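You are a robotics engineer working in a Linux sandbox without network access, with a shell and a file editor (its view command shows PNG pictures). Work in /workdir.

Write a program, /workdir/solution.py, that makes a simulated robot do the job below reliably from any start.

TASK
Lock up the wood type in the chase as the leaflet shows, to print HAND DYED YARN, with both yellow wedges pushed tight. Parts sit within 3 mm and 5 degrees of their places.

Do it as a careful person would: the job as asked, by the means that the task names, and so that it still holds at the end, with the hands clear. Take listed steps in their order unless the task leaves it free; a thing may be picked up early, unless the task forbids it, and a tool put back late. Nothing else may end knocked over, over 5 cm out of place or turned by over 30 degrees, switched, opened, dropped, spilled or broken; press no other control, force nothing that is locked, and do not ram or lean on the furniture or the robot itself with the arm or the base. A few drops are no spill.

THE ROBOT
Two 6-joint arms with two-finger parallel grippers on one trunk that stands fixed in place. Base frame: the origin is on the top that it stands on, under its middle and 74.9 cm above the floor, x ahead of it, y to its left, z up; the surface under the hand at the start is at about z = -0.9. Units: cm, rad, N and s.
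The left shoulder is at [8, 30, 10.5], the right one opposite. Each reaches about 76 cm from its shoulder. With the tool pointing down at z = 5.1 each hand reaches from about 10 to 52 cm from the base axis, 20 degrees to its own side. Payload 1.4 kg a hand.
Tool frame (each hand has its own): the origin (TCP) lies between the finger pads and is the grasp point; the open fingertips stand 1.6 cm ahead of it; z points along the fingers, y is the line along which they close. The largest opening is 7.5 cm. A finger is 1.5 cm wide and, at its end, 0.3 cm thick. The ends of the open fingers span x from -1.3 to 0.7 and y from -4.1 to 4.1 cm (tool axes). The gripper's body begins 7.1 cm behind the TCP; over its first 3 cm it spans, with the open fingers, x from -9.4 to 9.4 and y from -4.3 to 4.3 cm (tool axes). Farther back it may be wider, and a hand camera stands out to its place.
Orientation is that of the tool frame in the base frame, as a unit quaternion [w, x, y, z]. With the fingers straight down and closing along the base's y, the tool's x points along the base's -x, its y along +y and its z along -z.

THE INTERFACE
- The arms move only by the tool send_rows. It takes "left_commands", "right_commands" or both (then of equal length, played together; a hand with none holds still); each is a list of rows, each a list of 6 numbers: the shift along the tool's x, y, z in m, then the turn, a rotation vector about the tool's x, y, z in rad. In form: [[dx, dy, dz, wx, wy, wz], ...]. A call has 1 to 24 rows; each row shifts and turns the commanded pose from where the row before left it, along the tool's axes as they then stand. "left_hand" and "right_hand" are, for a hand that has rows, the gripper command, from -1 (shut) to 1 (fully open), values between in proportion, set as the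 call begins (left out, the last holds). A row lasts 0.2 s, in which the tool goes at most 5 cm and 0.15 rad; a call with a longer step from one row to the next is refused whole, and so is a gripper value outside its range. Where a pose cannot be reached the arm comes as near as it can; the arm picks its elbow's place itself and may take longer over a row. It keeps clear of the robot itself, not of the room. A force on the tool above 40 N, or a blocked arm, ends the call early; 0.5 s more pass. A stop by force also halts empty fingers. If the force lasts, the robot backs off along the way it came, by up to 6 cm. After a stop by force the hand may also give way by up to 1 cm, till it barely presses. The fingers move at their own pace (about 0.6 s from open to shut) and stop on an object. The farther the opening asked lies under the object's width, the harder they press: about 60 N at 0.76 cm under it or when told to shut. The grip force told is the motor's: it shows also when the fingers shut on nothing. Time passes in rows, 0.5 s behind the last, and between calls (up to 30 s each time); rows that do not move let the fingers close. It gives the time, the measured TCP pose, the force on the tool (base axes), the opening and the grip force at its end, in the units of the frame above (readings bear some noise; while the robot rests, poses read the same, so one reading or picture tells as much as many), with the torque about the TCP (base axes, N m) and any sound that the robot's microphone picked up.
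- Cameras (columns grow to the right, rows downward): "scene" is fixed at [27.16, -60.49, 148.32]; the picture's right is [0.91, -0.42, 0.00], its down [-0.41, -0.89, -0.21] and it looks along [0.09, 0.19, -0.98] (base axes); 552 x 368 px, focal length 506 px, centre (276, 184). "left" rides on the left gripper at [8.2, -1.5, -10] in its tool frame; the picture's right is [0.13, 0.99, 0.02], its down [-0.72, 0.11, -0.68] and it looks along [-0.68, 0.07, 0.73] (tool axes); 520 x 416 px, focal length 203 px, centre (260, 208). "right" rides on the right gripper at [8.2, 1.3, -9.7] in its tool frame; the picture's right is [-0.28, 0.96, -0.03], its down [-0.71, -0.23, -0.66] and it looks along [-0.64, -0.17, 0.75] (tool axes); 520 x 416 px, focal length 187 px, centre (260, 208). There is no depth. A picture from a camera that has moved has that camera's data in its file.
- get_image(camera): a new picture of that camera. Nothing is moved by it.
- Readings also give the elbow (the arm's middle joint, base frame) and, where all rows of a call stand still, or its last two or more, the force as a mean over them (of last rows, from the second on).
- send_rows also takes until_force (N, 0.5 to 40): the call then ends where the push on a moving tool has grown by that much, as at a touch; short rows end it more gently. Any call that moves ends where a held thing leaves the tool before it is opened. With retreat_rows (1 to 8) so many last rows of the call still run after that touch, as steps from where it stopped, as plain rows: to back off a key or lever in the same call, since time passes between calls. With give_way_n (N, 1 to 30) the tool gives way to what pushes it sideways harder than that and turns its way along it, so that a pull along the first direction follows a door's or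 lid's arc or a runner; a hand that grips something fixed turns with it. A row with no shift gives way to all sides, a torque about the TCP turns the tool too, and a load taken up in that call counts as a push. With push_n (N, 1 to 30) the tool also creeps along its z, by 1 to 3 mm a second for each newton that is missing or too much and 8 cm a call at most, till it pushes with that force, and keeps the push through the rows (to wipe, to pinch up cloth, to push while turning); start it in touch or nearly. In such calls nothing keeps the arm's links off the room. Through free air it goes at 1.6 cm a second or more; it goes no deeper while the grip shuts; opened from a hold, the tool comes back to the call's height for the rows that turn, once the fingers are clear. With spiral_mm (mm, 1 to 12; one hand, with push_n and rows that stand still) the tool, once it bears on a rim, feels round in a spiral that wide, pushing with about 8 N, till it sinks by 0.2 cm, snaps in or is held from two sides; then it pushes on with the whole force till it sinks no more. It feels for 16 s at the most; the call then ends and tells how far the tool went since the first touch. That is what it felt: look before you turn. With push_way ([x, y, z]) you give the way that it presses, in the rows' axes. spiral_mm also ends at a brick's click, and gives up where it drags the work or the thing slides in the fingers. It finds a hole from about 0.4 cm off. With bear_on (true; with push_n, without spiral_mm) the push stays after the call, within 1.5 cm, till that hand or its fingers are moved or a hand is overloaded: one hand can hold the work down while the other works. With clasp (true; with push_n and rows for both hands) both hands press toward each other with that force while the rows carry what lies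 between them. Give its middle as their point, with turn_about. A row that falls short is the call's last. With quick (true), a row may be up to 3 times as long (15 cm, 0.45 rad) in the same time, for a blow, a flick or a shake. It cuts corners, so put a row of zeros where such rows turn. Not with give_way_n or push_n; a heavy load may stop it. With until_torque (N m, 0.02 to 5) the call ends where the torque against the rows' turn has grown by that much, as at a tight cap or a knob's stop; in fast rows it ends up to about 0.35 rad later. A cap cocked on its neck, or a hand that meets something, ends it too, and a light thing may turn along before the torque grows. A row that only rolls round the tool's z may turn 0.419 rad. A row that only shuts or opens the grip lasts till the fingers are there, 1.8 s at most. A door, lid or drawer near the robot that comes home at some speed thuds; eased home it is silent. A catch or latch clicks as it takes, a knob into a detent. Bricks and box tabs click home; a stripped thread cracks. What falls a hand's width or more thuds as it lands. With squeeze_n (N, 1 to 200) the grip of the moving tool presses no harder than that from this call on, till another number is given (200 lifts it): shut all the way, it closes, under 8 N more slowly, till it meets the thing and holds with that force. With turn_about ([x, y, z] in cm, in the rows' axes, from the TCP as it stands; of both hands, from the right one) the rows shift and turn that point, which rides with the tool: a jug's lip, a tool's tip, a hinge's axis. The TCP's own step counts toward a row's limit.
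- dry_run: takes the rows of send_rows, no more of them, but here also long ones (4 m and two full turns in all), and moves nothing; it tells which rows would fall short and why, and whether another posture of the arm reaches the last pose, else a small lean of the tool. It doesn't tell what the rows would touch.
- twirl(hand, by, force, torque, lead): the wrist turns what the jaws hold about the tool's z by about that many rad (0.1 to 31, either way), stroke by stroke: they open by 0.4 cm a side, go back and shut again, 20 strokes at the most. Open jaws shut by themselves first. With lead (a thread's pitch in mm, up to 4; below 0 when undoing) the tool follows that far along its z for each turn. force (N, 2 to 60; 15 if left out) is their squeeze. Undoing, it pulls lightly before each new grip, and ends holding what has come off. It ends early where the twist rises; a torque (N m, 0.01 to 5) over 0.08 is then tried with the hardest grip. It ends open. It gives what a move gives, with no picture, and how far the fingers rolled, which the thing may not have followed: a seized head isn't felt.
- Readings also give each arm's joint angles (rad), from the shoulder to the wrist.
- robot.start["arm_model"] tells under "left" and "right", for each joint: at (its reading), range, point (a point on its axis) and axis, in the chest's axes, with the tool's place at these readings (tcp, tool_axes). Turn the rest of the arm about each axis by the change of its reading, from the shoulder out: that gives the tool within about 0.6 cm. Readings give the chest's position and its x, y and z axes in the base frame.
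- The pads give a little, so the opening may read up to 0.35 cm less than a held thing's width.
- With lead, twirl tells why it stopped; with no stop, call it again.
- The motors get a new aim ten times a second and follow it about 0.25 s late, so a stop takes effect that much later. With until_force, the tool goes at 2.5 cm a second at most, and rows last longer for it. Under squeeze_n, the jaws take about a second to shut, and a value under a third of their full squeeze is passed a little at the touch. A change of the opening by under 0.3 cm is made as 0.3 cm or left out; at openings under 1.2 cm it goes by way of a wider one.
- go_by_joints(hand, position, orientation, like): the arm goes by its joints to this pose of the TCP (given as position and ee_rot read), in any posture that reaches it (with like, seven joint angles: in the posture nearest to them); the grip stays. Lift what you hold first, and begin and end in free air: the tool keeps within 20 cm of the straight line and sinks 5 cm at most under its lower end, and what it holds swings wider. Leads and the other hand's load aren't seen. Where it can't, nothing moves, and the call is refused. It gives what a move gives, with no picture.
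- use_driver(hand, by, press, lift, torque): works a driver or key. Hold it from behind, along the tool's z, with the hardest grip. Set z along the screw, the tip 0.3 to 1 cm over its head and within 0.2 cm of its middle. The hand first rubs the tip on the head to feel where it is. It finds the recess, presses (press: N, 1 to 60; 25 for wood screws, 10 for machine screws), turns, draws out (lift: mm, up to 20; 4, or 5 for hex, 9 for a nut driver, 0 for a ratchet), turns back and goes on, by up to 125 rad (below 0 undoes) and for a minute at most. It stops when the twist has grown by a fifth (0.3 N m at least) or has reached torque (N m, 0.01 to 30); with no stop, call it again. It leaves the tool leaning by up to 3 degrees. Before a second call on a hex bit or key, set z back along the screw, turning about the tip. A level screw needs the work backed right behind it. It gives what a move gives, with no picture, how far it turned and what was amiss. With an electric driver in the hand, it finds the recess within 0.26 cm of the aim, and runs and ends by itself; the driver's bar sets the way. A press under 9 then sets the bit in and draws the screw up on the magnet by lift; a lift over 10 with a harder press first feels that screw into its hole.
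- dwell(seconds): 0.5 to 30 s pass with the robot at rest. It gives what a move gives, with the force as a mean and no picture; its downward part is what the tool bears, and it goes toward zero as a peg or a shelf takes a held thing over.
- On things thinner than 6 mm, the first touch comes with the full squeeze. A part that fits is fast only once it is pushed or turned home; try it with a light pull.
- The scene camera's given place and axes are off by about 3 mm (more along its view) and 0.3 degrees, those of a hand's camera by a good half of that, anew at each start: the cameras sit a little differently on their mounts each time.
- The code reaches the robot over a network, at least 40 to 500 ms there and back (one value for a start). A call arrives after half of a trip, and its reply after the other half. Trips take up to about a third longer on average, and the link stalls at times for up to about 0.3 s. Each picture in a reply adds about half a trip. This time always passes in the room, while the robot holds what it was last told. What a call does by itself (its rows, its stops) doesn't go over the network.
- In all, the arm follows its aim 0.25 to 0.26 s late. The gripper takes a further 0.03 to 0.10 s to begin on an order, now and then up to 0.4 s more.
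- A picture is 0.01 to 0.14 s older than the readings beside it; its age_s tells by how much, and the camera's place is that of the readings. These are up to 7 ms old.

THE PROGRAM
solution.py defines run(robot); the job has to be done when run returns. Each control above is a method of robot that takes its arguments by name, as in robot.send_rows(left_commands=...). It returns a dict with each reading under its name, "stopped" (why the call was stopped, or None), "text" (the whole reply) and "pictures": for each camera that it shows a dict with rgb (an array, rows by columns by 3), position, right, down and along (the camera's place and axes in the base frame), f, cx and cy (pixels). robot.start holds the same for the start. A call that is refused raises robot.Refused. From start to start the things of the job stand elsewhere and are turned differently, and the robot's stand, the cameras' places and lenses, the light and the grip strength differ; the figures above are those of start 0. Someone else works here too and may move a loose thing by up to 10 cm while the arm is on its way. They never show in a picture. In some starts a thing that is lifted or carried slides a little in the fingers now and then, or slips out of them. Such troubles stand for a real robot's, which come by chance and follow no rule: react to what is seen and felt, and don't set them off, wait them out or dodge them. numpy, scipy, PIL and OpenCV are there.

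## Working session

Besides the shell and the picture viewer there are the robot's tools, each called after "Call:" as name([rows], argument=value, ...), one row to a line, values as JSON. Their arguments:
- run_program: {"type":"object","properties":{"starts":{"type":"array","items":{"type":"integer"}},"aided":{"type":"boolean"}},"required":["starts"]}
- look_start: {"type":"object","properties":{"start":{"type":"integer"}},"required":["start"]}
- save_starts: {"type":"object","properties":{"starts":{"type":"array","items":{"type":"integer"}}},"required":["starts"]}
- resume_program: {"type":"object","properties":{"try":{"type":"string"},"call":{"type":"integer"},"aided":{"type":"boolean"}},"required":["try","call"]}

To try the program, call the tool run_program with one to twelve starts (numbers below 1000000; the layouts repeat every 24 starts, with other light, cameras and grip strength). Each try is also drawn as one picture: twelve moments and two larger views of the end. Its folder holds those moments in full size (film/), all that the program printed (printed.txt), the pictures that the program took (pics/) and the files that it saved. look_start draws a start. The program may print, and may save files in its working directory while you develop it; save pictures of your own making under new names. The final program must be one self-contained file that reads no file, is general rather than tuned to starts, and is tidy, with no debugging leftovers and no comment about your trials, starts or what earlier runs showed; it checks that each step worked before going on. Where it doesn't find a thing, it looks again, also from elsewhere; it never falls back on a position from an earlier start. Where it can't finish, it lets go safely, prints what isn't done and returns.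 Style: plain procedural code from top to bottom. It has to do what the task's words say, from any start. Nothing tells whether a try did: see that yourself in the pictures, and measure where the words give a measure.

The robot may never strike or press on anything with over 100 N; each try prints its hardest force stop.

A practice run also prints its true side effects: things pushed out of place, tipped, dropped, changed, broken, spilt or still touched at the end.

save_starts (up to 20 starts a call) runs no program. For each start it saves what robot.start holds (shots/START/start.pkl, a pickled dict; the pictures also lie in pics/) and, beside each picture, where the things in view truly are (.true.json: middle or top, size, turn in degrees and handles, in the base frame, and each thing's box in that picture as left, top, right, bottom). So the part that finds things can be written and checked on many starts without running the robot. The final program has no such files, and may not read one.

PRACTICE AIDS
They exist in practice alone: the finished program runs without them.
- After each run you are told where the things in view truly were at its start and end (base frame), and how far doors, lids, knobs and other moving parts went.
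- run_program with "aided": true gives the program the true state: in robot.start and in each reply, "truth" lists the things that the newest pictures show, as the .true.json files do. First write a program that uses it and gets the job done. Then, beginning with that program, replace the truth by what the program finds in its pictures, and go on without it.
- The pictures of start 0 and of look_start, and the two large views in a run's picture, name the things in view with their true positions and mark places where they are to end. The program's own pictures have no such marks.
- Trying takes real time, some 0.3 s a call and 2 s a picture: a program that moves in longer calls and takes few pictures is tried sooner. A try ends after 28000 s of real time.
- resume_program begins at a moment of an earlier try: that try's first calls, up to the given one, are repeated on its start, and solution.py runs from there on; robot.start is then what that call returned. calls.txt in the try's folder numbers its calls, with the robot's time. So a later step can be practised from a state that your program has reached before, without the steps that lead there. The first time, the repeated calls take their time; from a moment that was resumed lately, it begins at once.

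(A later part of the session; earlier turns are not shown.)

```bash
cd /workdir && cat src/p9*.py
```

```text
# ---------------------------------------------------------------- pushing parts home

SNUG, TIGHT = 4, 16  # the forces on the wedges


def off_place(step, thing):
    """How far a part is from a step's place, along the chase's axes: x, y and yaw."""
    off = spot_of(inverse(in_chase([*step.spot[:2], 0])) @ thing_frame(thing))
    return np.r_[off[:2], wrap(off[2] - step.spot[2], thing.shape.period)]


def plan_push(thing, way, distance, run_up):
    """To push a part one way: the arm, the frame of its shut fingers as they touch, and how far they can go."""
    frame = thing_frame(thing)
    corners = footprint(thing.kind, spot_of(frame))
    side = (outward(corners) @ way).argmin()
    inward, ends = -outward(corners)[side], corners[[side, (side + 1) % 4]]
    half = length(ends[1] - ends[0]) / 2
    face = shift(*ends.mean(0), frame[2, 3]) @ spin(2, np.arctan2(inward[1], inward[0]))
    yaw, lean, tilt, aside, height = lattice(np.arange(8) * np.pi / 4, [-0.3, -0.15, 0, 0.15, 0.3, 0.45, 0.6],
                                             spread(0.5, 0.17), spread(2, 1) * max(0.25, 0.22 * half),
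                                             [0.55, 0.95, 1.35] if "taper" in thing.kind else [0.55]).T
    tools = spin(1, -lean) @ spin(0, tilt) @ spin(2, yaw) @ DOWN @ shift(0, 0, -1.5)
    points = apply(tools, SHUT_BALLS[:, :3])
    lift = height * job.x[SIZE] - (points[..., 2] - SHUT_BALLS[:, 3]).min(1)
    heights, fronts = points[..., 2] + lift[:, None], points[..., 0] + SHUT_BALLS[:, 3]
    lead, tip_lead = (np.where(heights < top, fronts, -9).max(1)
                      for top in (thing.shape.top * job.x[SIZE], height[:, None] + 0.65))
    tools = face @ shift(-lead, aside, lift) @ tools
    awkward = (3 * np.maximum(lead - tip_lead, 0) + 5 * (height - 0.55) ** 2
               + 2 * lean ** 2 + 3 * tilt ** 2 + 1.2 * abs(np.sin(2 * yaw))
               + 2 * (aside / max(half, 1)) ** 2 + tried_before(tools))
    plans = []
    for arm in job.arms:
        costs = awkward + strain(arm, None, shift(*(-run_up * way)) @ tools, 0) + 2 * (not arm.at_work)
        fair = np.argsort(costs)[:150]
        for far in [distance, *np.arange(1.5, distance - 1.5, 1.5)]:
            total = (costs[fair] + 0.5 * strain(arm, thing, shift(*(far * way)) @ tools[fair], 0)
                     + 2 * (distance - far) ** 0.5)
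            plans.append((total.min(), arm, tools[fair[total.argmin()]], far))
    cost, *plan = min(plans, key=lambda plan: plan[0])
    note("push plan", plan[0].name, cost, plan[2])
    if not np.isfinite(cost):
        raise Trouble(f"the fingers find no room beside the {thing.kind}")
    return plan


def get_behind(thing, way, distance):
    """Brings shut fingers down behind a part. Returns the plan for the push, brought up to date."""
    run_up = 0.3 if "taper" in thing.kind else 0.55
    arm, tool, far = plan_push(thing, way, distance, run_up)
    beside = inverse(thing_frame(thing)) @ tool
    travel(arm, reachable(arm, shift(*(-run_up * way), 2.8) @ tool), 0)
    look(arm)
    tool = thing_frame(thing) @ beside
    descend(arm, shift(*(-run_up * way), 2.2) @ tool, 0.15)
    glide(arm, shift(*(-run_up * way)) @ tool, within=0.25)
    return arm, tool, far


def back_off(arm, way):
    tool = shift(*(-0.4 * way)) @ tool_frame(arm)
    glide(arm, shift(0, 0, [0, HOVER]) @ tool, within=np.inf)


def push_home(step, axis):
    """Pushes a part to the left wall (axis 0) or to the head (axis 1), and a little the other way too."""
    homeward = (thing_frame(job.chase)[:2, :2] * [-1, 1]).T
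    way, distance = homeward[axis], max((off_place(step, step.thing)[:2] * [1, -1])[axis], 0)
    arm, tool, _ = get_behind(step.thing, way, distance)
    glide(arm, [tool, shift(*((distance + 0.7) * way + 0.35 * homeward[1 - axis])) @ tool], 0.35)
    note("pushed", axis, distance)
    back_off(arm, way)
    closed = off_place(step, step.thing) * [1 - axis, axis, 0.8]
    job.x[step.thing.slot[:3]] -= thing_frame(job.chase)[:3, :3] @ closed
    loosen(step.thing, 0.2 + 0.2 * distance, 0.2 / length(step.thing.shape.outline).max())
    check_on(arm, step.thing)


def press(arm, line, way, force):
    """Presses the fingertips with a force (x, y, z), keeping them on the line that runs one way through a tool
    frame. Returns how far along it they are."""
    off = (apply(tool_frame(arm), TIP) - apply(line, TIP))[0]
    astray = off - (off @ way) * way
    q = reachable(arm, shift(*(off - astray)) @ line)
    lead = leverage(arm, q, force - 0.25 * length(force) * np.tanh(astray / 0.5))
    aim = q + arm.bias + lead + FRICTION_LAG * np.tanh(lead * STIFFNESS / length(force) / 10) / 2
    send(arm, [*np.linspace(arm.aim, aim, 4)[1:], aim])
    return (apply(tool_frame(arm), TIP) - apply(line, TIP))[0] @ way


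def relax(arm):
    send(arm, np.linspace(arm.aim, arm.q, 5)[1:])


def drive_wedge(step):
    """Pushes a wedge along its wall until it goes no farther under the step's force, bearing down on it so that
    it does not climb. Where the hand lacks room for the whole way, it pushes part of the way."""
    place, wedge = in_chase(step.spot), step.thing
    way = place[:3, 0]
    distance = max((place - thing_frame(wedge))[:3, 3] @ way, 0)
    arm, tool, far = get_behind(wedge, way[:2], distance)
    if far < distance:
        glide(arm, [tool, shift(*(far * way)) @ tool], 0.4)
        back_off(arm, way[:2])
        job.x[wedge.slot[:2]] += (far - 0.4) * way[:2]
        loosen(wedge, 0.4, 0.05)
        check_on(arm, wedge)
        return
    home = shift(*((place - thing_frame(wedge)) @ [-2.15, 0, 0, 1])[:2]) @ tool
    glide(arm, [tool, shift(*(0.4 * way)) @ home], 0.4)
    for force in [*np.arange(3, step.force, 2.5), step.force]:
        along = press(arm, home, way, force * (way - [0, 0, 0.4]))
        note("press", force, along, apply(inverse(place) @ tool_frame(arm), TIP)[0], place[:3, :3].T @ LOG[-1]["r"][arm.name + "_wrist_force"])
        if along > 0.9:
            break
    relax(arm)
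    glide(arm, shift(*((along - 0.9) * way)) @ home, 0.4)
    rise(arm, HOVER)
    job.x[wedge.slot[:3]] = spot_of(shift(*(min(along, 0) * way)) @ place)
    reset_doubt(wedge, [0.3, 0.3, 0.04, 0.12, 0.01, 0.04])
    may_have_slid(way * (0.1 + max(along, 0)) * step.force / TIGHT)
    step.pushes[0] += 1
    step.firm = force == TIGHT
    check_on(arm, wedge, 1 + (step.force == TIGHT))


def may_have_slid(move):
    """Allows for the whole forme having been pushed along or turned."""
    for share, turn in ((1, 0), (0, length(move) / 20)):
        change = np.zeros(len(job.x))
        for thing in forme():
            x, y = job.x[thing.slot[:2]] - job.x[job.chase.slot[:2]]
            change[thing.slot[:3]] = share * move + turn * np.array([-y, x, 1])
        job.cov += np.outer(change, change)


def end_lifts(wedge):
    """How far a wedge's two ends stand above the chase's floor."""
    return apply(inverse(in_chase([0, 0, 0])) @ thing_frame(wedge), lattice([-2.15, 2.15], [0], [0]))[:, 2]


def get_on_top(thing, along):
    """Brings shut fingers down to just above a part's top. Returns the arm and the frame in which they touch it."""
    top = apply(shape_frame(thing), np.array([[along, 0, thing.shape.top]]) + [*thing.shape.outline.mean(0), 0])[0]
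    yaw, tilt = lattice(spread(3, 0.25), spread(0.6, 0.1)).T
    tools = shift(*top) @ spin(2, yaw) @ DOWN @ spin(1, tilt) @ shift(0, 0, -1.6)
    costs = np.array([strain(arm, thing, tools, 0) + 3 * abs(tilt) + (not arm.at_work) for arm in job.arms])
    if np.isinf(costs.min()):
        raise Trouble(f"the top of the {thing.kind} cannot be reached")
    arm, tool = job.arms[costs.min(1).argmin()], tools[costs.min(0).argmin()]
    travel(arm, reachable(arm, shift(0, 0, 2.5) @ tool), 0)
    descend(arm, shift(0, 0, 0.5) @ tool, 0.15)
    return arm, tool


def tamp(wedge):
    """Presses down a wedge that has climbed."""
    (arm, tool), down = get_on_top(wedge, 2 * end_lifts(wedge).argmax() - 1), np.array([0, 0, -1.0])
    for force in (3, 8, 14, 20):
        press(arm, tool, down, force * down)
    relax(arm)
    rise(arm, HOVER)
    lay(wedge, job.x[wedge.slot[:3]])


def nudge(thing):
    """Draws a part that is hemmed in, by its top, to where it has more room."""
    rim = apply(shape_frame(thing), skin(thing.shape)) * [1, 1, 0] + [0, 0, job.x[LEVEL] + 1.3]
    moves = np.vstack([1.8 * COMPASS, 3 * COMPASS]) @ thing_frame(job.chase)[:3, :3].T
    room = room_around(rim + np.linspace(moves / 3, moves, 3)[:, :, None], 0, [thing])
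    move = moves[(room.mean((0, 2)) + room[-1].mean(1) + job.chance.normal(0, 0.01, len(moves))).argmax()]
    note("nudge", thing.kind, move)
    arm, tool = get_on_top(thing, 0)
    glide(arm, tool, 0.3, force=(0, 0, -4))
    glide(arm, shift(*move) @ tool, 0.4, force=(0, 0, -4))
    rise(arm, HOVER)
    job.x[thing.slot[:2]] += 0.7 * move[:2]
    lose(thing, 1.5)


# ---------------------------------------------------------------- the job

def check_on(arm, thing, count=1, stray=2):
    """Looks at a part so many times, and from elsewhere if need be. One that does not show counts as lost."""
    before, views = job.looks, [look(arm)]
    while len(views) < (count if thing.seen > before else 4) and views[-1]:
        views.append(look_closely(job.x[thing.slot[:3]], views))
    if thing.seen <= before:
        lose(thing, stray)
        raise Trouble(f"the {thing.kind} is gone")


def find_chase_again():
    """Looks for a chase that may have been moved, with what lies in it."""
    spot, before = job.x[job.chase.slot[:3]], job.looks
    views = list(islice(sweep(spot[:2], 20), 4))
    if job.chase.seen <= before:
        move = at_spot(find_chase([soften(view) for view in views + [scene_view()]], spot, 12)) @ inverse(at_spot(spot))
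        note("chase moved", spot_of(move @ at_spot(spot)) - spot)
        for thing in forme():
            job.x[thing.slot[:3]] = spot_of(move @ thing_frame(thing))
            loosen(thing, 0.5, 0.05)
        go_over(views)
    job.chase.misses = 0


def search_for(kind, middle, radius, count):
    """Looks for one more part of a kind, in so many views round a middle. True if it is found."""
    family, lack = next(kinds for kinds in FAMILIES if kind in kinds), lacking(kind)
    views = list(islice(sweep(middle, radius), count))
    for find in take_stock(views, [family], job.chase)[:3] if views else []:
        if lacking(kind) >= lack:
            for _ in range(2):
                views += filter(None, [look_closely(find.spot, views)])
            take_stock(views[-3:], [family], job.chase)
    go_over(views[-5:])
    return lacking(kind) < lack


def leaflet_steps():
    """The parts in the leaflet's order, with their spots in the chase, whose head is at +y."""
    steps = []
    (left, foot), (right, head) = -INSIDE / 2, INSIDE / 2
    y = head
    for line in LINES:
        if line != LINES[0]:
            steps.append(("strip", [left + 6.705, y - STRIP_WIDTH / 2, 0]))
            y -= STRIP_WIDTH
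        x = left
        for letter in line:
            steps.append((letter, [x + LETTER_WIDTH[letter] / 2, y - LETTER_LENGTH / 2, 0]))
            x += LETTER_WIDTH[letter]
        y -= LETTER_LENGTH
    steps += [("dark taper", [x + 1.553, head - 7.475, -np.pi / 2]), ("red taper", [left + 6.68, y - 1.475, 0]),
              ("wedge", [right - 0.86, head - 7.475, np.pi / 2 - HALF_TAPER]),
              ("wedge", [left + 6.68, foot + 0.86, np.pi + HALF_TAPER])]
    return [Record(kind=kind, spot=np.array(spot), thing=None, done=False, force=SNUG, fetches=0, drags=0, landings=0,
                   stuck=0, inspections=0, pushes=[0, 0], firm=False) for kind, spot in steps]


def loose_parts(step):
    return [thing for thing in job.things if upright_kind(thing) == step.kind
            and not any(thing is other.thing for other in job.steps if other is not step)]


def fetch(step):
    """Takes up the handiest part for a step, or first draws it to where it can be taken."""
    for _ in range(2):
        for thing in job.things:
            if (not loose_parts(step) and step.kind in LETTERS and thing.kind in LETTERS
                    and lacking(thing.kind) < 0 and not thing.seated):
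                read_again(thing)
        if not loose_parts(step):
            search_for(step.kind, job.middle, 55, 24)
    if not loose_parts(step):
        raise GiveUp(f"no {step.kind} is to be seen")
    if any(near_place(step, thing) for thing in loose_parts(step)):
        return
    parts = sorted(loose_parts(step), key=lambda thing: -thing.trust)
    in_the_way = [thing for thing in parts if job.x[thing.slot[3]]]
    parts = in_the_way or parts[:max(len(parts) + min(lacking(step.kind), 0), 1) + step.stuck // 4]
    set_fixtures(max(0.5 - 0.25 * step.stuck, -0.25))
    plans = [(*(plan_pick(step, thing) if thing.kind == step.kind else plan_turn(thing)), thing) for thing in parts]
    cost, arm, hold, easiest, thing = min(plans, key=lambda plan: plan[0])
    if step.kind in FAMILIES[1] and thing.kind != step.kind and not in_the_way and roll_over(thing):
        return
    if np.isinf(cost) or easiest > 3.5 + step.drags and remoteness(thing_frame(thing)[None, :3, 3]) > 2:
        drag_cost, *plan = min(((*plan_drag(thing), thing) for thing in parts if not job.x[thing.slot[3]]),
                               key=lambda plan: plan[0], default=[np.inf])
        if drag_cost < min(6 + 1.5 * step.stuck, 20):
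            note("drag", step.kind, job.x[thing.slot[:3]], easiest, drag_cost, plan[2])
            step.drags += 1
            drag(*plan)
            return
    if np.isinf(cost):
        step.stuck += 1
        if job.x[thing.slot[3]] or thing.kind != step.kind:
            return nudge(thing)
        raise Trouble(f"the {step.kind} cannot be reached")
    note("fetch", step.kind, job.x[thing.slot[:3]], arm.name, cost, "at", hold[:3, 3], "z", hold[:3, 2], "y", hold[:3, 1])
    step.thing, step.fetches, step.landings, step.pushes = thing, step.fetches + 1, 0, [0, 0]
    take_up(arm, thing, hold)


def near_place(step, thing):
    """Whether a part lies in the chase so that pushing will bring it to a step's place."""
    off = off_place(step, thing)
    return (thing.kind == step.kind and thing.seated and abs(off[2]) < 0.4
            and length(off[:2]) < (7.5 if step.kind == "wedge" else 2.6))


def advance(step):
    """Does the next thing that a step needs. True when it needs nothing more."""
    if step.thing and step.thing.holder:
        arm = step.thing.holder
        if step.thing.kind != step.kind:
            turn_up(step.thing)
            return False
        deliver(step, step.thing)
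        check_on(arm, step.thing)
        return False
    step.thing = next((thing for thing in loose_parts(step) if near_place(step, thing)), None)
    if step.thing is None:
        note("off", step.kind, "loose")
        fetch(step)
        return False
    off = off_place(step, step.thing)
    note("off", step.kind, off * [1, 1, 57.3], end_lifts(step.thing) if step.kind == "wedge" else "")
    if step.kind == "wedge":
        short = -off[:2] @ spin(2, step.spot[2])[:2, 0]
        if step.pushes[1] < 2 and end_lifts(step.thing).max() > 0.25:
            step.pushes = [0, step.pushes[1] + 1]
            tamp(step.thing)
        elif step.pushes[0] < (3 if short > (0.25 if step.force == TIGHT else 3) else 1):
            drive_wedge(step)
        else:
            return True
        return False
    if (off[:2] * [1, -1]).min() < -0.33 and step.inspections < 2:
        step.inspections += 1
        inspect(step.thing)
        return False
    gaps = off[:2] * [1, -1] + abs(off[2]) - np.interp(step.pushes, [0, 1, 3, 4], [0.15, 0.22, 0.35, 0.9])
    if gaps.max() > 0:
        step.pushes[gaps.argmax()] += 1
        push_home(step, gaps.argmax())
    return gaps.max() <= 0


def regroup():
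    """After a trouble, gets the hands clear and checks on whatever is in doubt."""
    for arm in job.arms:
        if arm.held and arm.gap < 0.4:
            thing = arm.held
            let_go(thing)
            lose(thing, 4)
        recover(arm)
        if tool_frame(arm)[2, 3] < job.x[LEVEL] + HOVER + 1:
            rise(arm, job.x[LEVEL] + HOVER + 2.5 - tool_frame(arm)[2, 3])
    if job.chase.misses > 2:
        find_chase_again()
    for thing in job.things:
        if any(step.done and thing is step.thing for step in job.steps):
            continue
        if thing.empty_grips > 1:
            job.phantoms.append(footprint(thing.kind, job.x[thing.slot[:3]]))
            forget(thing)
        elif thing.misses > 2 and thing is not job.chase and not any(arm.held for arm in job.arms):
            check_on(max(job.arms, key=lambda arm: arm.at_work), thing, stray=0)


def carry_out(step):
    trouble = None
    for _ in range(60):
        try:
            if trouble:
                regroup()
            trouble = None
            find_lost()
            step.done = advance(step)
            if step.done:
                return
        except Trouble as new_trouble:
            trouble = new_trouble
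            note("TROUBLE", trouble)
    raise GiveUp(trouble or f"the {step.kind} will not go into its place")


def still_done(step):
    return step.done and any(thing is step.thing for thing in job.things) and near_place(step, step.thing)


def lock_up():
    """Puts the parts in, with the wedges snug, and then pushes the wedges tight."""
    for _ in range(2 * len(job.steps)):
        to_do = [step for step in job.steps if not still_done(step)]
        if to_do:
            carry_out(to_do[0])
        elif job.steps[-1].force < TIGHT:
            for step in job.steps[-2:]:
                step.force, step.done, step.pushes = TIGHT, False, [0, 0]
    for step in job.steps:  # dev
        note("end", step.kind, off_place(step, step.thing) * [1, 1, 57.3], end_lifts(step.thing) if step.kind == "wedge" else "")


def put_aside(arm):
    """Sets down on the table what a hand still holds."""
    for _ in range(4):
        try:
            regroup()
            if arm.held:
                frames, costs = free_frames(arm.held)
                frame = frames[(costs + strain(arm, arm.held, frames @ hold_of(arm.held), arm.gap + 1.5)).argmin()]
                set_down(arm.held, lambda _: shift(0, 0, [0.5, -0.15]) @ frame, False)
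            return
        except Trouble:
            continue


def run(robot):
    begin(robot)
    try:
        survey()
        lock_up()
    except (GiveUp, Trouble) as reason:
        print("Giving up:", reason)
    for arm in job.arms:
        if arm.held:
            put_aside(arm)
    park_both()
    for number, step in enumerate(job.steps, 1):
        if not still_done(step) or step.kind != "wedge" and (off_place(step, step.thing)[:2] * [1, -1]).max() > 0.3:
            print(f"Not done: part {number} ({step.kind}) is not in its place.")
        elif step.kind == "wedge" and not step.firm:
            print(f"Not done: part {number} (wedge) is not tight.")
```

```bash
cd /workdir && ls runs/037_start61 runs/037_start61/film; ls runs/037_start61/pics | tail -12; cat runs/037_start61/printed.txt; tail -30 runs/037_start61/calls.txt | cut -c1-200
```

```text
runs/037_start61:
calls.txt
film
film.png
pics
printed.txt
solution.py

runs/037_start61/film:
00_0s.png
01_56s.png
02_132s.png
03_193s.png
04_348s.png
05_543s.png
06_806s.png
07_1052s.png
08_1302s.png
09_1526s.png
10_1881s.png
11_2296s.png
864_right.json
864_right.png
878_right.json
878_right.png
880_right.json
880_right.png
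884_right.json
884_right.png
898_right.json
898_right.png
901_right.json
901_right.png
Not done: part 15 (dark taper) is not in its place.
812 2222.7 s send_rows
813 2224.6 s send_rows
814 2227.2 s send_rows
815 2230.6 s send_rows
816 2231.1 s get_image
817 2235.9 s send_rows
818 2236.5 s get_image
819 2241.3 s send_rows
820 2245.4 s send_rows
821 2246.7 s go_by_joints
822 2247.2 s get_image
823 2250.0 s send_rows
824 2253.2 s send_rows
825 2256.3 s send_rows
826 2258.1 s send_rows
827 2259.9 s send_rows
828 2261.8 s send_rows
829 2263.5 s send_rows
830 2265.3 s send_rows
831 2267.1 s send_rows
832 2268.9 s send_rows
833 2270.7 s send_rows
834 2273.3 s send_rows
835 2276.7 s send_rows
836 2277.1 s get_image
837 2282.5 s send_rows
838 2287.2 s send_rows
839 2287.7 s get_image
840 2293.3 s send_rows
841 2295.6 s send_rows
```

View /workdir/runs/037_start61/film.png

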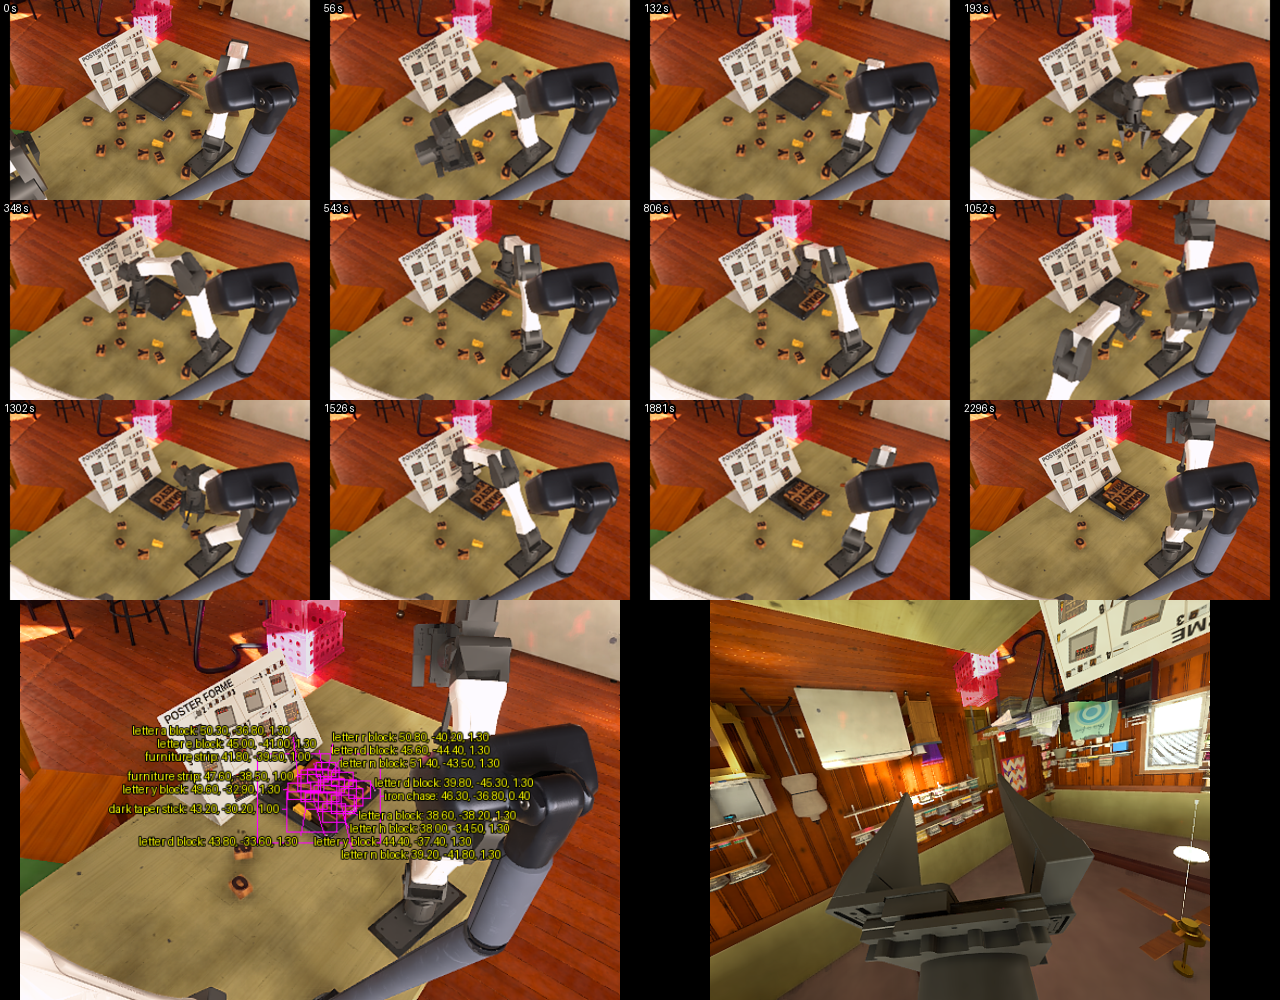

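```bash
cd /workdir && cat dev/w1.py; cat runs/037_start61/pics/901_right.json; python -c "
from PIL import Image
import glob
for f in ['runs/037_start61/film.png']+sorted(glob.glob('runs/037_start61/film/*'))[-1:]: print(f, Image.open(f).size)"; cat src/p2_parts.py | head -80
```

```text
# w1.py RUN... : last views flattened on the wedges' top plane in the chase's frame, with the target outlines
exec(open('dev/h.py').read()); ims=[]; R=24
for run in sys.argv[1:]:
    st,L=load(run); V=framed_views(st,L,len(L)-int(os.environ.get('B',40)),len(L)); job.chase=[t for t in job.things if t.kind=='chase'][0]; S=leaflet_steps()
    for j in (-2,-1):
        fr=in_chase([*S[j].spot[:2],0])@scaled(job.x[SIZE]); P=lattice(spread(6,1/R)[::-1],spread(6,1/R),[2.08])[:,[1,0,2]]; n=int(len(P)**.5)
        v=max(V[(1 if j==-2 else -1):],key=lambda v:sharpness(v,fr)*sample(v.image,pixels(v,inverse(v.frame)@fr,lattice([-2,0,2],[-2,0,2],[2])))[:,3].mean()**2)
        im=sample(v.rgb,pixels(v,inverse(v.frame)@fr,P)).reshape(n,n,3); im=(255*(im/255.)**.6).astype(np.uint8); eye=(inverse(fr)@v.frame)[:3,3]
        for s in S+[Record(kind='chase',spot=np.zeros(3))]:
            sh=SHAPES[s.kind]; Q=apply(inverse(fr)@in_chase(s.spot)@scaled(job.x[SIZE]),np.c_[sh.outline,np.full(4,sh.top)] if s.kind!='chase' else np.c_[rectangle(*INSIDE),np.full(4,WALL_TOP-FLOOR)]); Q=eye+(Q-eye)*(eye[2]-2.08)/(eye[2]-Q[:,2:])
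            for c in Q[:,:2]*[R,-R]+n//2: cv2.drawMarker(im,tuple(np.round(c).astype(int)),(0,255,0) if s.kind=='wedge' else (0,200,255),0,4)
        cv2.putText(im,f'{run[9:]} {v.call} {eye.round()}',(3,12),0,.4,(0,255,255)); ims.append(im)
ims+=[ims[0]*0]*(-len(ims)%4); cv2.imwrite('v/cu.png',np.vstack([np.hstack(ims[i:i+4]) for i in range(0,len(ims),4)])[...,::-1])
{"position": [58.17, -31.0, 21.4], "right": [0.7394, -0.3181, 0.5934], "down": [-0.6732, -0.3613, 0.6452], "along": [0.0091, -0.8765, -0.4813], "f": 175.9, "cx": 260.0, "cy": 208.0, "age_s": 0.023}runs/037_start61/film.png (1280, 1000)
runs/037_start61/film/11_2296s.png (640, 400)


# ---------------------------------------------------------------- the parts, at nominal size

LETTER_WIDTH = dict(A=3.56, D=3.37, E=2.97, H=3.315, N=3.215, R=2.92, Y=3.77, S=2.95, O=3.55)
LETTER_LENGTH, LETTER_TOP, STICK_TOP, WALL_TOP, FLOOR = 4.19, 2.31, 1.78, 1.7, 0.52
STRIP_WIDTH = 1.256
OUTSIDE, INSIDE = np.array([20.40, 21.98]), np.array([17.07, 18.63])
HALF_TAPER = np.arctan(1 / 12)
LEAFLET_WIDTH, LEAFLET_HEIGHT, LEAFLET_LEAN = 42.0, 29.7, 0.54

# The mirrored glyphs as seen from above: x, y pairs in 0.1 mm, first the outline, then the hole.
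GLYPHS = dict(
    A=[[-159, -197, -68, -197, -56, -146, 56, -146, 68, -197, 159, -197, 53, 197, -53, 197],
       [-29, -57, 29, -57, 0, 75]],
    D=[[154, 197, 154, -197, -16, -197, -82, -174, -130, -119, -154, -40, -154, 40, -130, 119, -82, 174, -16, 197],
       [47, 100, 47, -100, -12, -95, -40, -57, -47, 0, -40, 57, -12, 95]],
    E=[[-134, 197, 134, 197, 134, -197, -134, -197, -134, -103, 35, -103, 35, -44, -104, -44, -104, 48, 35, 48,
        35, 105, -134, 105]],
    H=[[-151, 197, -50, 197, -50, 51, 50, 51, 50, 197, 151, 197, 151, -197, 50, -197, 50, -51, -50, -51, -50, -197,
        -151, -197]],
    N=[[-146, 197, -60, 197, -60, 16, 61, 197, 146, 197, 146, -197, 60, -197, 60, -16, -61, -197, -146, -197]],
    R=[[132, 197, 132, -197, 47, -197, 47, -62, 20, -62, -38, -197, -132, -197, -69, -34, -112, 14, -127, 76,
        -114, 140, -78, 181, -29, 197], [-31, 101, 42, 101, 42, 37, -31, 37]],
    Y=[[-169, 197, -64, 197, 0, 82, 64, 197, 169, 197, 51, -35, 51, -197, -51, -197, -51, -35]],
    S=[[-133, 61, -125, 123, -82, 173, -7, 197, 66, 184, 117, 139, 133, 72, 115, 8, 61, -37, -13, -62, -35, -98,
        28, -117, 47, -62, 127, -59, 118, -133, 73, -179, -5, -197, -79, -173, -123, -116, -127, -35, -89, 23,
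        38, 82, 39, 108, -13, 112, -48, 64]],
    O=[[163, 0, 141, 99, 82, 171, 0, 197, -82, 171, -141, 99, -163, 0, -141, -99, -82, -171, 0, -197, 82, -171,
        141, -99], [58, 0, 41, 69, 0, 98, -41, 69, -58, 0, -41, -69, 0, -98, 41, -69]])


def edge_points(outline, step, z_facing, z_away, dark, doubt, hole=False):
    """Points along an outline that show as an edge. A row holds x, y, the outward normal, the edge's height
    where that side faces the camera and where it faces away (NaN: unseen), how surely the inside is darker
    (below 0: brighter), and how far off it may show."""
    outline = np.array(outline, float).reshape(-1, 2)
    if (cv2.contourArea(outline.astype(np.float32), True) < 0) != hole:
        outline = outline[::-1]
    rows = []
    for a, b, normal in zip(outline, np.roll(outline, -1, 0), outward(outline)):
        count = max(round(length(b - a) / step), 1 if doubt < 0.1 else 4)
        rows += [[*(a + (b - a) * t), *normal, z_facing, z_away, dark, doubt]
                 for t in (np.arange(count) + 0.7) / (count + 0.4)]
    return np.array(rows)


def wire_frame(outline, top):
    """Points on the twelve edges of a block: for each its place, the edge's direction and the two faces' normals."""
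    low, high, sides = (np.c_[xy, np.full(4, z)] for xy, z in ((outline, 0), (outline, top), (outward(outline), 0)))
    rows = []
    for i, j in zip(range(4), (1, 2, 3, 0)):
        for a, b, face in ((low[i], low[j], [0, 0, -1]), (high[i], high[j], [0, 0, 1]), (low[j], high[j], sides[j])):
            count = round(1.7 * length(b - a) ** 0.6)
            rows += [[a + (b - a) * t, unit(b - a), sides[i], face] for t in (np.arange(count) + 0.6) / (count + 0.2)]
    return np.array(rows)


def block_shape(outline, top, period=2 * np.pi, dark=0.0):
    outline = np.array(outline, float)
    step = 1.0 if outline.max() > 4 else 0.4
    edges = np.vstack([edge_points(outline, step, 0, top, dark, 0.1),
                       edge_points(outline, (2 + 3 * min(dark, 0)) * step, top, np.nan, min(dark, 0), 0.15)])
    solid, face = prism(outline, 0, top), lattice(spread(8, step / 2), spread(3, step / 2), [top / 2])
    face = face[distance_to(solid, face) < -0.2] * [1, 1, 1.94]
    wires = wire_frame(outline, top)
    return Record(outline=outline, top=top, period=period, edges=edges,
                  solids=[solid], face=face, wires=wires, all_wires=wires)


def letter_shape(letter, size=1.0):
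    shape = block_shape(size * rectangle(LETTER_WIDTH[letter], LETTER_LENGTH), size * LETTER_TOP,
                        np.pi if letter in "HNOS" else 2 * np.pi)
    lines = [np.float32(line).reshape(-1, 2) * size / 100 for line in GLYPHS[letter]]
    shape.edges = np.vstack([edge_points(line, 0.35, size * 2.15, shape.top, 0.2, 0.05, hole=i > 0)
                             for i, line in enumerate(lines)])
    shape.block = block_shape(shape.outline, size * 2.1)
    x, y, across_x, across_y = shape.edges[::2, :4].T
    glyph = np.stack([np.c_[x, y, 0 * x + shape.top], np.c_[-across_y, across_x, 0 * x],
                      *[np.outer(x * 0 + 1, [0, 0, 1])] * 2], 1)
```

```bash
cd /workdir && cat dev/h.py; sed -n 80,134p src/p2_parts.py; grep -n "^def " src/p1*.py src/p4*.py; ls runs/037_start61/pics/*.png | tail -12; nproc
```

```text
import os; os.environ['OMP_NUM_THREADS']='1'; os.environ['OPENBLAS_NUM_THREADS']='1'
import glob,pickle,time,sys,json
sys.path.insert(0,'/workdir/dev')
from u import grid,truth
for _f in sorted(glob.glob('/workdir/src/p*.py')): exec(compile(open(_f).read(),_f,'exec'))
np.set_printoptions(precision=2,suppress=True,linewidth=170)
def kind_of(t): return t['name'][7].upper() if 'letter' in t['name'] else dict(i='chase',f='strip',d='dark taper',r='red taper',w='wedge').get(t['name'][0],t['name'])
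YAW0={'dark taper':180}
def true_things(layout,L=()):
    T={}
    for t in [t for l in L for t in l['r'].get('truth',[])]+[t for s in range(layout%24,60,24) for c in('scene','left','right') for t in json.load(open(f'/workdir/shots/{s}/pics/000_{c}.true.json'))['things']]:
        if not any(k[0]==t['name'] and np.hypot(k[1]-t['centre'][0],k[2]-t['centre'][1])<.5 for k in T): T[(t['name'],*t['centre'][:2])]=t
    T=list(T.values()); c=[t for t in T if 'chase' in t['name']][0]; s=sum(c['size'][:2])/42.38
    z=np.mean([[t['foot_top_z'][0],t['foot_top_z'][1]-SHAPES[kind_of(t)].top*s,t['centre'][2]-SHAPES[kind_of(t)].top*s/2] for t in T])
    return [(kind_of(t),np.r_[t['centre'][:2],np.radians(t['yaw']+YAW0.get(kind_of(t),0))]) for t in T],s,z
def fake(start):
    job.x=np.zeros(0); job.cov=np.zeros((0,0)); job.things=[]; new_states([-.4,1],[.6,.05])
    job.arms=[new_arm('left',1,start),new_arm('right',-1,start)]; job.scene_bracket=new_errors([.3,.3,.005,.5,.005,.005]); job.fixtures=np.zeros((0,6,4)); job.looks=0
RUNS=[('008_start24',24),('008_start5',5),('008_start17',17),('005_start13',13),('004_start3',3)]
def rgbof(flat): return np.clip((np.exp(flat.image[...,:3])-.12)*255*flat.image[...,3:],0,255).astype(np.uint8)
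def overlay(view,k=1.5,rot=True):
    im=cv2.resize(view.rgb,None,fx=k,fy=k,interpolation=cv2.INTER_CUBIC)
    im[cv2.resize(cv2.morphologyEx(view.image[...,3],cv2.MORPH_GRADIENT,np.ones((2,2))),im.shape[1::-1])>.4]=(0,0,255)
    for t in job.things:
        fr=shape_frame(t); p,sh=edges_in_view(view,t.shape,fr,t)
        for u in pixels(view,inverse(camera_frame(view))@fr,p[sh]):
            if abs(u).max()<3000: cv2.circle(im,tuple(np.round(((u+.5)*k-.5)*16).astype(int)),10,(0,255,0) if t.seen==job.looks else (0,200,255),-1,cv2.LINE_AA,4)
    return np.ascontiguousarray(im[::-1,::-1]) if rot else im
def note(*a): print(*[f"{v:.2f}" if isinstance(v, float) else v for v in a])
def load(run):
    f=open(glob.glob(f'/workdir/runs/{run}')[0]+'/log.pkl','rb'); st=pickle.load(f); L=[]
    if isinstance(st,tuple): return st
    while f.peek(1): L.append(pickle.load(f))
    return st,L
def pic(l):
    k,p=next(iter(l['r']['pictures'].items())); return {**p,'rgb':cv2.imdecode(p['rgb'],1)}
class Stub:
    """kinematics only"""
    class Refused(Exception): pass
    def __init__(s,start): s.start=start; s.r={k:v for k,v in start.items()}; s.r.update(stopped=None,text=''); s.rows=0; s.calls=0
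    def setq(s,arm,q): s.r[arm.name+'_joint angles']=[-arm.side*q[0],q[1],0,q[2],q[3],np.pi/2+arm.side*q[4],arm.side*q[5]]
    def get_image(s,camera): return dict(pictures={camera:s.start['pictures'][camera]},text='')
    def send_rows(s,**kw):
        s.calls+=1
        for arm in job.arms:
            if arm.name+'_commands' in kw:
                T=links(arm,arm.aim)[3]; rows=np.array(kw[arm.name+'_commands']); s.rows+=len(rows)
                assert len(rows)<=24 and length(rows[:,:3]).max()<.05 and length(rows[:,3:]).max()<.15 and np.isfinite(rows).all()
                for r in rows:
                    S=shift(*r[:3]*100); S[:3,:3]=Rotation.from_rotvec(r[3:]).as_matrix(); T=T@S
                s.setq(arm,solve_joints(arm,T))
                if arm.name+'_hand' in kw: s.r[arm.name+'_finger_gap']=s.gap(arm,3.75*(kw[arm.name+'_hand']+1))
        return dict(s.r)
    def gap(s,arm,g): return g
def truths(L,upto=None):
    """latest true spot of everything, from an aided log"""
    T=[]
    for l in L[:upto]:
        for t in l.get('r',{}).get('truth',[]):
            k=kind_of(t); sp=np.r_[t['centre'][:2],np.radians(t['yaw']+YAW0.get(k,0))]
            if not any(k==a and length((sp-b)[:2])<.3 for a,b in T): T.append((k,sp))
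    return T
def logged_views(L):
    for l in L:
        if 'r' not in l: continue
        if l['name']!='get_image':
            if 'right_joint angles' in l['r']: take_readings(l['r'])
        elif l['kw']['camera']!='scene': yield new_view(pic(l),job.arms[l['kw']['camera']=='right'])
def nearest(T,kind,spot):
    k,sp=min(T,key=lambda t:length((t[1]-spot)[:2])); d=spot-sp; d[2]=np.degrees(wrap(d[2],SHAPES[k].period)); return k,d
def colour_map(views,mid,R=52,res=4,marks=True):
    P=lattice(spread(R,1/res)[::-1],spread(R,1/res),[0])[:,[1,0,2]]+[*mid,job.x[LEVEL]+2]; n=int(np.sqrt(len(P))); S=np.zeros((len(P),3)); W=np.zeros(len(P))+1e-6; G=np.zeros(len(P))
    for v in views:
        uv=pixels(v,inverse(v.frame),P); r=v.frame[:3,3]-P; g=v.f*r[:,2]/(r**2).sum(1)*(sample(v.image,uv)[:,3]>.99); w=g**4; S+=sample(v.rgb,uv)*w[:,None]; W+=w; G=np.maximum(G,g)
    im=(S/W[:,None]*np.where(G>4,1,.6)[:,None]).reshape(n,n,3).astype(np.uint8).copy()
    for t in job.things if marks else []:
        p=(apply(shape_frame(t),np.c_[t.shape.outline,np.zeros(4)])[:,:2]-mid)*[res,-res]+n//2; cv2.polylines(im,[(p*16).astype(np.int32)],True,(0,255,0),1,cv2.LINE_AA,4); cv2.putText(im,t.kind[:2],tuple(p.max(0).astype(int)),0,.35,(0,255,255))
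    return im
def at_call(st,L,i):
    """job as it was just before log entry i was made (estimates only)"""
    job.robot=Record(start=st); job.x=np.zeros(0); job.cov=np.zeros((0,0)); new_states([0,1],[1,1]); job.arms=[new_arm('left',1,st),new_arm('right',-1,st)]; job.looks=0; job.chance=np.random.default_rng(0)
    r=[m['r'] for m in [dict(r=st)]+L[:i] if 'right_joint angles' in m.get('r',{})][-1]
    for a in job.arms: a.q=a.aim=a.parked=joint_readings(a,r); a.gap=r[a.name+'_finger_gap']
    job.x=L[i]['x'].copy(); job.cov=np.zeros((len(job.x),)*2); job.fixtures=np.array([prism(f,-1,2.1) for f in FEET[-1:]+FEET])
    job.things=[Record(kind=k,shape=SHAPES[k.split(' fallen')[0]],slot=s,holder=None,score=0,misses=0,seen=0,seated=bool(job.x[s[3]])) for k,s,f,h in L[i]['things'] if not h]
def framed_views(st,L,a,b):
    V=[]
    for i in range(a,min(b,len(L)-1)):
        if L[i]['name']=='get_image' and L[i]['kw']['camera']!='scene' and 'x' in L[i+1]:
            at_call(st,L,i+1); v=new_view(pic(L[i]),job.arms[L[i]['kw']['camera']=='right']); v.call=i+1
            job.cov[v.arm.wobble,v.arm.wobble]=WOBBLE**2; take_in(v); V.append(v)
    return V
def snapshot(run,call,postures=False):
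    import zlib
    S=pickle.load(open(f'/workdir/runs/{run}/snaps.pkl','rb')); n=max(k for k in S if k<=call)
    vars(job).update(pickle.loads(zlib.decompress(S[n]))); job.chance=np.random.default_rng(0)
    for t in job.things: vars(t).setdefault('seated',bool(job.x[t.slot[3]])); SHAPES.setdefault(t.kind,t.shape)
    if postures: job.postures=random_postures()
    return n
def cases(run):
    f=open(f'/workdir/runs/{run}/cases.pkl','rb')
    while f.peek(1): yield Record(run=run,**pickle.load(f))
def case_truth(c):
    T=[t for l in c.truth for t in l if kind_of(t)==c.kind]
    t=min(T,key=lambda t:length(np.array(t['centre'][:2])-c.middle),default=None)
    return t if t and length(np.array(t['centre'][:2])-c.middle)<14 else None
def case_views(c):
    snapshot(c.run,c.call); V=[]
    for d in c.views:
        a=job.arms[d['arm']=='right']; g=a.gap; a.gap=d['gap']; v=new_view(dict(f=d['f'],rgb=d['rgb'],cx=d['centre'][0]+.5,cy=d['centre'][1]+.5),a); v.frame=d['frame']; a.gap=g; V.append(v)
    return V
                      *[np.outer(x * 0 + 1, [0, 0, 1])] * 2], 1)
    shape.wires, shape.all_wires = shape.block.wires, np.vstack([shape.block.wires, glyph])
    shape.ink = np.tanh(np.min([[side * cv2.pointPolygonTest(line, point[:2], True) / 0.15 for point in shape.face]
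                                for side, line in zip((1, -1), lines)], 0))
    return shape


def chase_shape():
    shape = block_shape(rectangle(*OUTSIDE), WALL_TOP)
    shape.edges = np.vstack([edge_points(shape.outline, 0.7, np.nan, WALL_TOP, 0.7, 0.1),
                             edge_points(shape.outline, 0.9, 0.4, np.nan, 0.7, 0.25),
                             edge_points(rectangle(6.8, 1.26) + [0, 10.17], 0.4, 1.78, 1.78, 0.7, 0.15, hole=True)])
    wall, middle = (OUTSIDE - INSIDE) / 2, (OUTSIDE + INSIDE) / 4
    shape.solids = [prism(shape.outline, 0, FLOOR)]
    for side in (1, -1):
        shape.solids += [prism(rectangle(wall[0], OUTSIDE[1]) + [side * middle[0], 0], 0, WALL_TOP),
                         prism(rectangle(OUTSIDE[0], wall[1]) + [0, side * middle[1]], 0, WALL_TOP)]
    return shape


# The spare letters, O and S, may be of other sizes than the rest.
SHAPES = {letter: letter_shape(letter) for letter in GLYPHS}
SHAPES.update({f"{letter} of size {size}": letter_shape(letter, size)
               for letter in "OS" for size in (0.92, 1.07, 1.14)})
LETTERS = list(SHAPES)
SHAPES["chase"] = chase_shape()
SHAPES["strip"] = block_shape(rectangle(13.41, STRIP_WIDTH), STICK_TOP, np.pi, -0.3)
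STRIP_ON_SIDE = "strip fallen on face 1"
SHAPES[STRIP_ON_SIDE] = block_shape(rectangle(STICK_TOP, 13.41), STRIP_WIDTH, np.pi, -0.3)
SHAPES["dark taper"] = block_shape([[-7.475, -1.553], [7.475, -1.553], [7.475, -0.94], [-7.475, 1.553]],
                                   STICK_TOP, dark=0.2)
SHAPES["red taper"] = block_shape([[-6.68, -1.475], [6.68, 0.752], [6.68, 1.475], [-6.68, 1.475]], STICK_TOP)
SHAPES["wedge"] = block_shape([[-2.15, -1.04], [2.15, -0.68], [2.15, 0.68], [-2.15, 1.04]], 2.08, dark=-0.15)
SHAPES["block on its face"] = block_shape(rectangle(3.3, LETTER_LENGTH), LETTER_TOP, np.pi)
SHAPES["block on its side"] = block_shape(rectangle(2.0, LETTER_LENGTH), 3.3, np.pi)
SHAPES["block on its end"] = block_shape(rectangle(3.3, 1.9), LETTER_LENGTH, np.pi)

# On the chase's dark floor only the top of the dark taper shows.
DARK_IN_CHASE = block_shape(SHAPES["dark taper"].outline, STICK_TOP)
DARK_IN_CHASE.edges = edge_points(DARK_IN_CHASE.outline, 0.7, STICK_TOP, STICK_TOP, 0, 0.1)

# Mixtures of the logarithmic colours in which a part stands out from the chase's floor.
GLOW = {"wedge": [0, 1, -0.6], "strip": [1, 0, -0.6], "red taper": [1, 0, -0.6]}

# Bounds on a part's logarithmic colour: red, red - green, green - blue, and red and red - blue against the table's.
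TINTS = {"letter": [[-9, 0, 0, -9, -9], [9, 0.48, 0.6, 9, 9]],
         "strip": [[-0.55, 0.12, 0.15, -0.12, -9], [9, 0.42, 0.7, 9, 9]],
         "dark": [[-9, 0.17, 0.05, -9, -9], [9, 0.5, 0.45, -0.3, 9]],
         "red": [[-0.9, 0.42, -9, -9, 0], [9, 9, 0.7, 9, 9]],
         "wedge": [[-0.55, -9, 0.5, -0.03, 0.08], [9, 0.35, 9, 9, 9]],
         "block": [[-0.7, 0.15, 0.3, -0.3, -0.05], [9, 0.5, 9, 9, 9]]}
LINES = ["DNAH", "DEYD", "NRAY"]  # the words, mirrored as type is
NEEDED = [*"".join(LINES), "strip", "strip", "dark taper", "red taper", "wedge", "wedge"]
FAMILIES = [LETTERS, ["strip", "dark taper", "red taper"],
            ["wedge", "block on its face", "block on its side", "block on its end"]]
src/p1_geometry.py:31:def shift(x, y=0.0, z=0.0):
src/p1_geometry.py:38:def spin(axis, angle):
src/p1_geometry.py:48:def scaled(factor):
src/p1_geometry.py:54:def nudged(v):
src/p1_geometry.py:59:def at_spot(spot):
src/p1_geometry.py:64:def spot_of(frame):
src/p1_geometry.py:68:def inverse(frame):
src/p1_geometry.py:72:def apply(frame, points):
src/p1_geometry.py:76:def wrap(angle, period=2 * np.pi):
src/p1_geometry.py:80:def length(vectors):
src/p1_geometry.py:84:def unit(vectors):
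src/p1_geometry.py:88:def lattice(*axes):
src/p1_geometry.py:92:def spread(reach, step):
src/p1_geometry.py:97:def rectangle(width, height):
src/p1_geometry.py:101:def outward(outline):
src/p1_geometry.py:106:def grown(outline, margin):
src/p1_geometry.py:110:def prism(outline, low, high):
src/p1_geometry.py:117:def distance_to(planes, points):
src/p4_sight.py:10:def camera_frame(view, x=None):
src/p4_sight.py:18:def pixels(view, to_camera, points):
src/p4_sight.py:23:def sample(image, uv):
src/p4_sight.py:30:def gripper_mask(view, size):
src/p4_sight.py:44:def log_colours(rgb):
src/p4_sight.py:50:def new_view(picture, arm):
src/p4_sight.py:60:def edge_field(image):
src/p4_sight.py:69:def flatten(view, frame, top, reach):
src/p4_sight.py:85:def match_scores(flat, shape, spots, shown=True):
src/p4_sight.py:105:def best_match(flat, shape, spots, shown=True):
src/p4_sight.py:116:def wire_scores(view, field, wires, frames):
src/p4_sight.py:133:def depth_map(view, solids):
src/p4_sight.py:142:def wire_field(view, blur, depth=100):
src/p4_sight.py:148:def spots_around(shape, spot, distance, angle):
src/p4_sight.py:153:def all_solids(but=None):
src/p4_sight.py:157:def first_hits(solids, starts, ends):
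runs/037_start61/pics/832_right.png
runs/037_start61/pics/837_right.png
runs/037_start61/pics/841_right.png
runs/037_start61/pics/849_right.png
runs/037_start61/pics/851_right.png
runs/037_start61/pics/861_right.png
runs/037_start61/pics/864_right.png
runs/037_start61/pics/878_right.png
runs/037_start61/pics/880_right.png
runs/037_start61/pics/884_right.png
runs/037_start61/pics/898_right.png
runs/037_start61/pics/901_right.png
2
```

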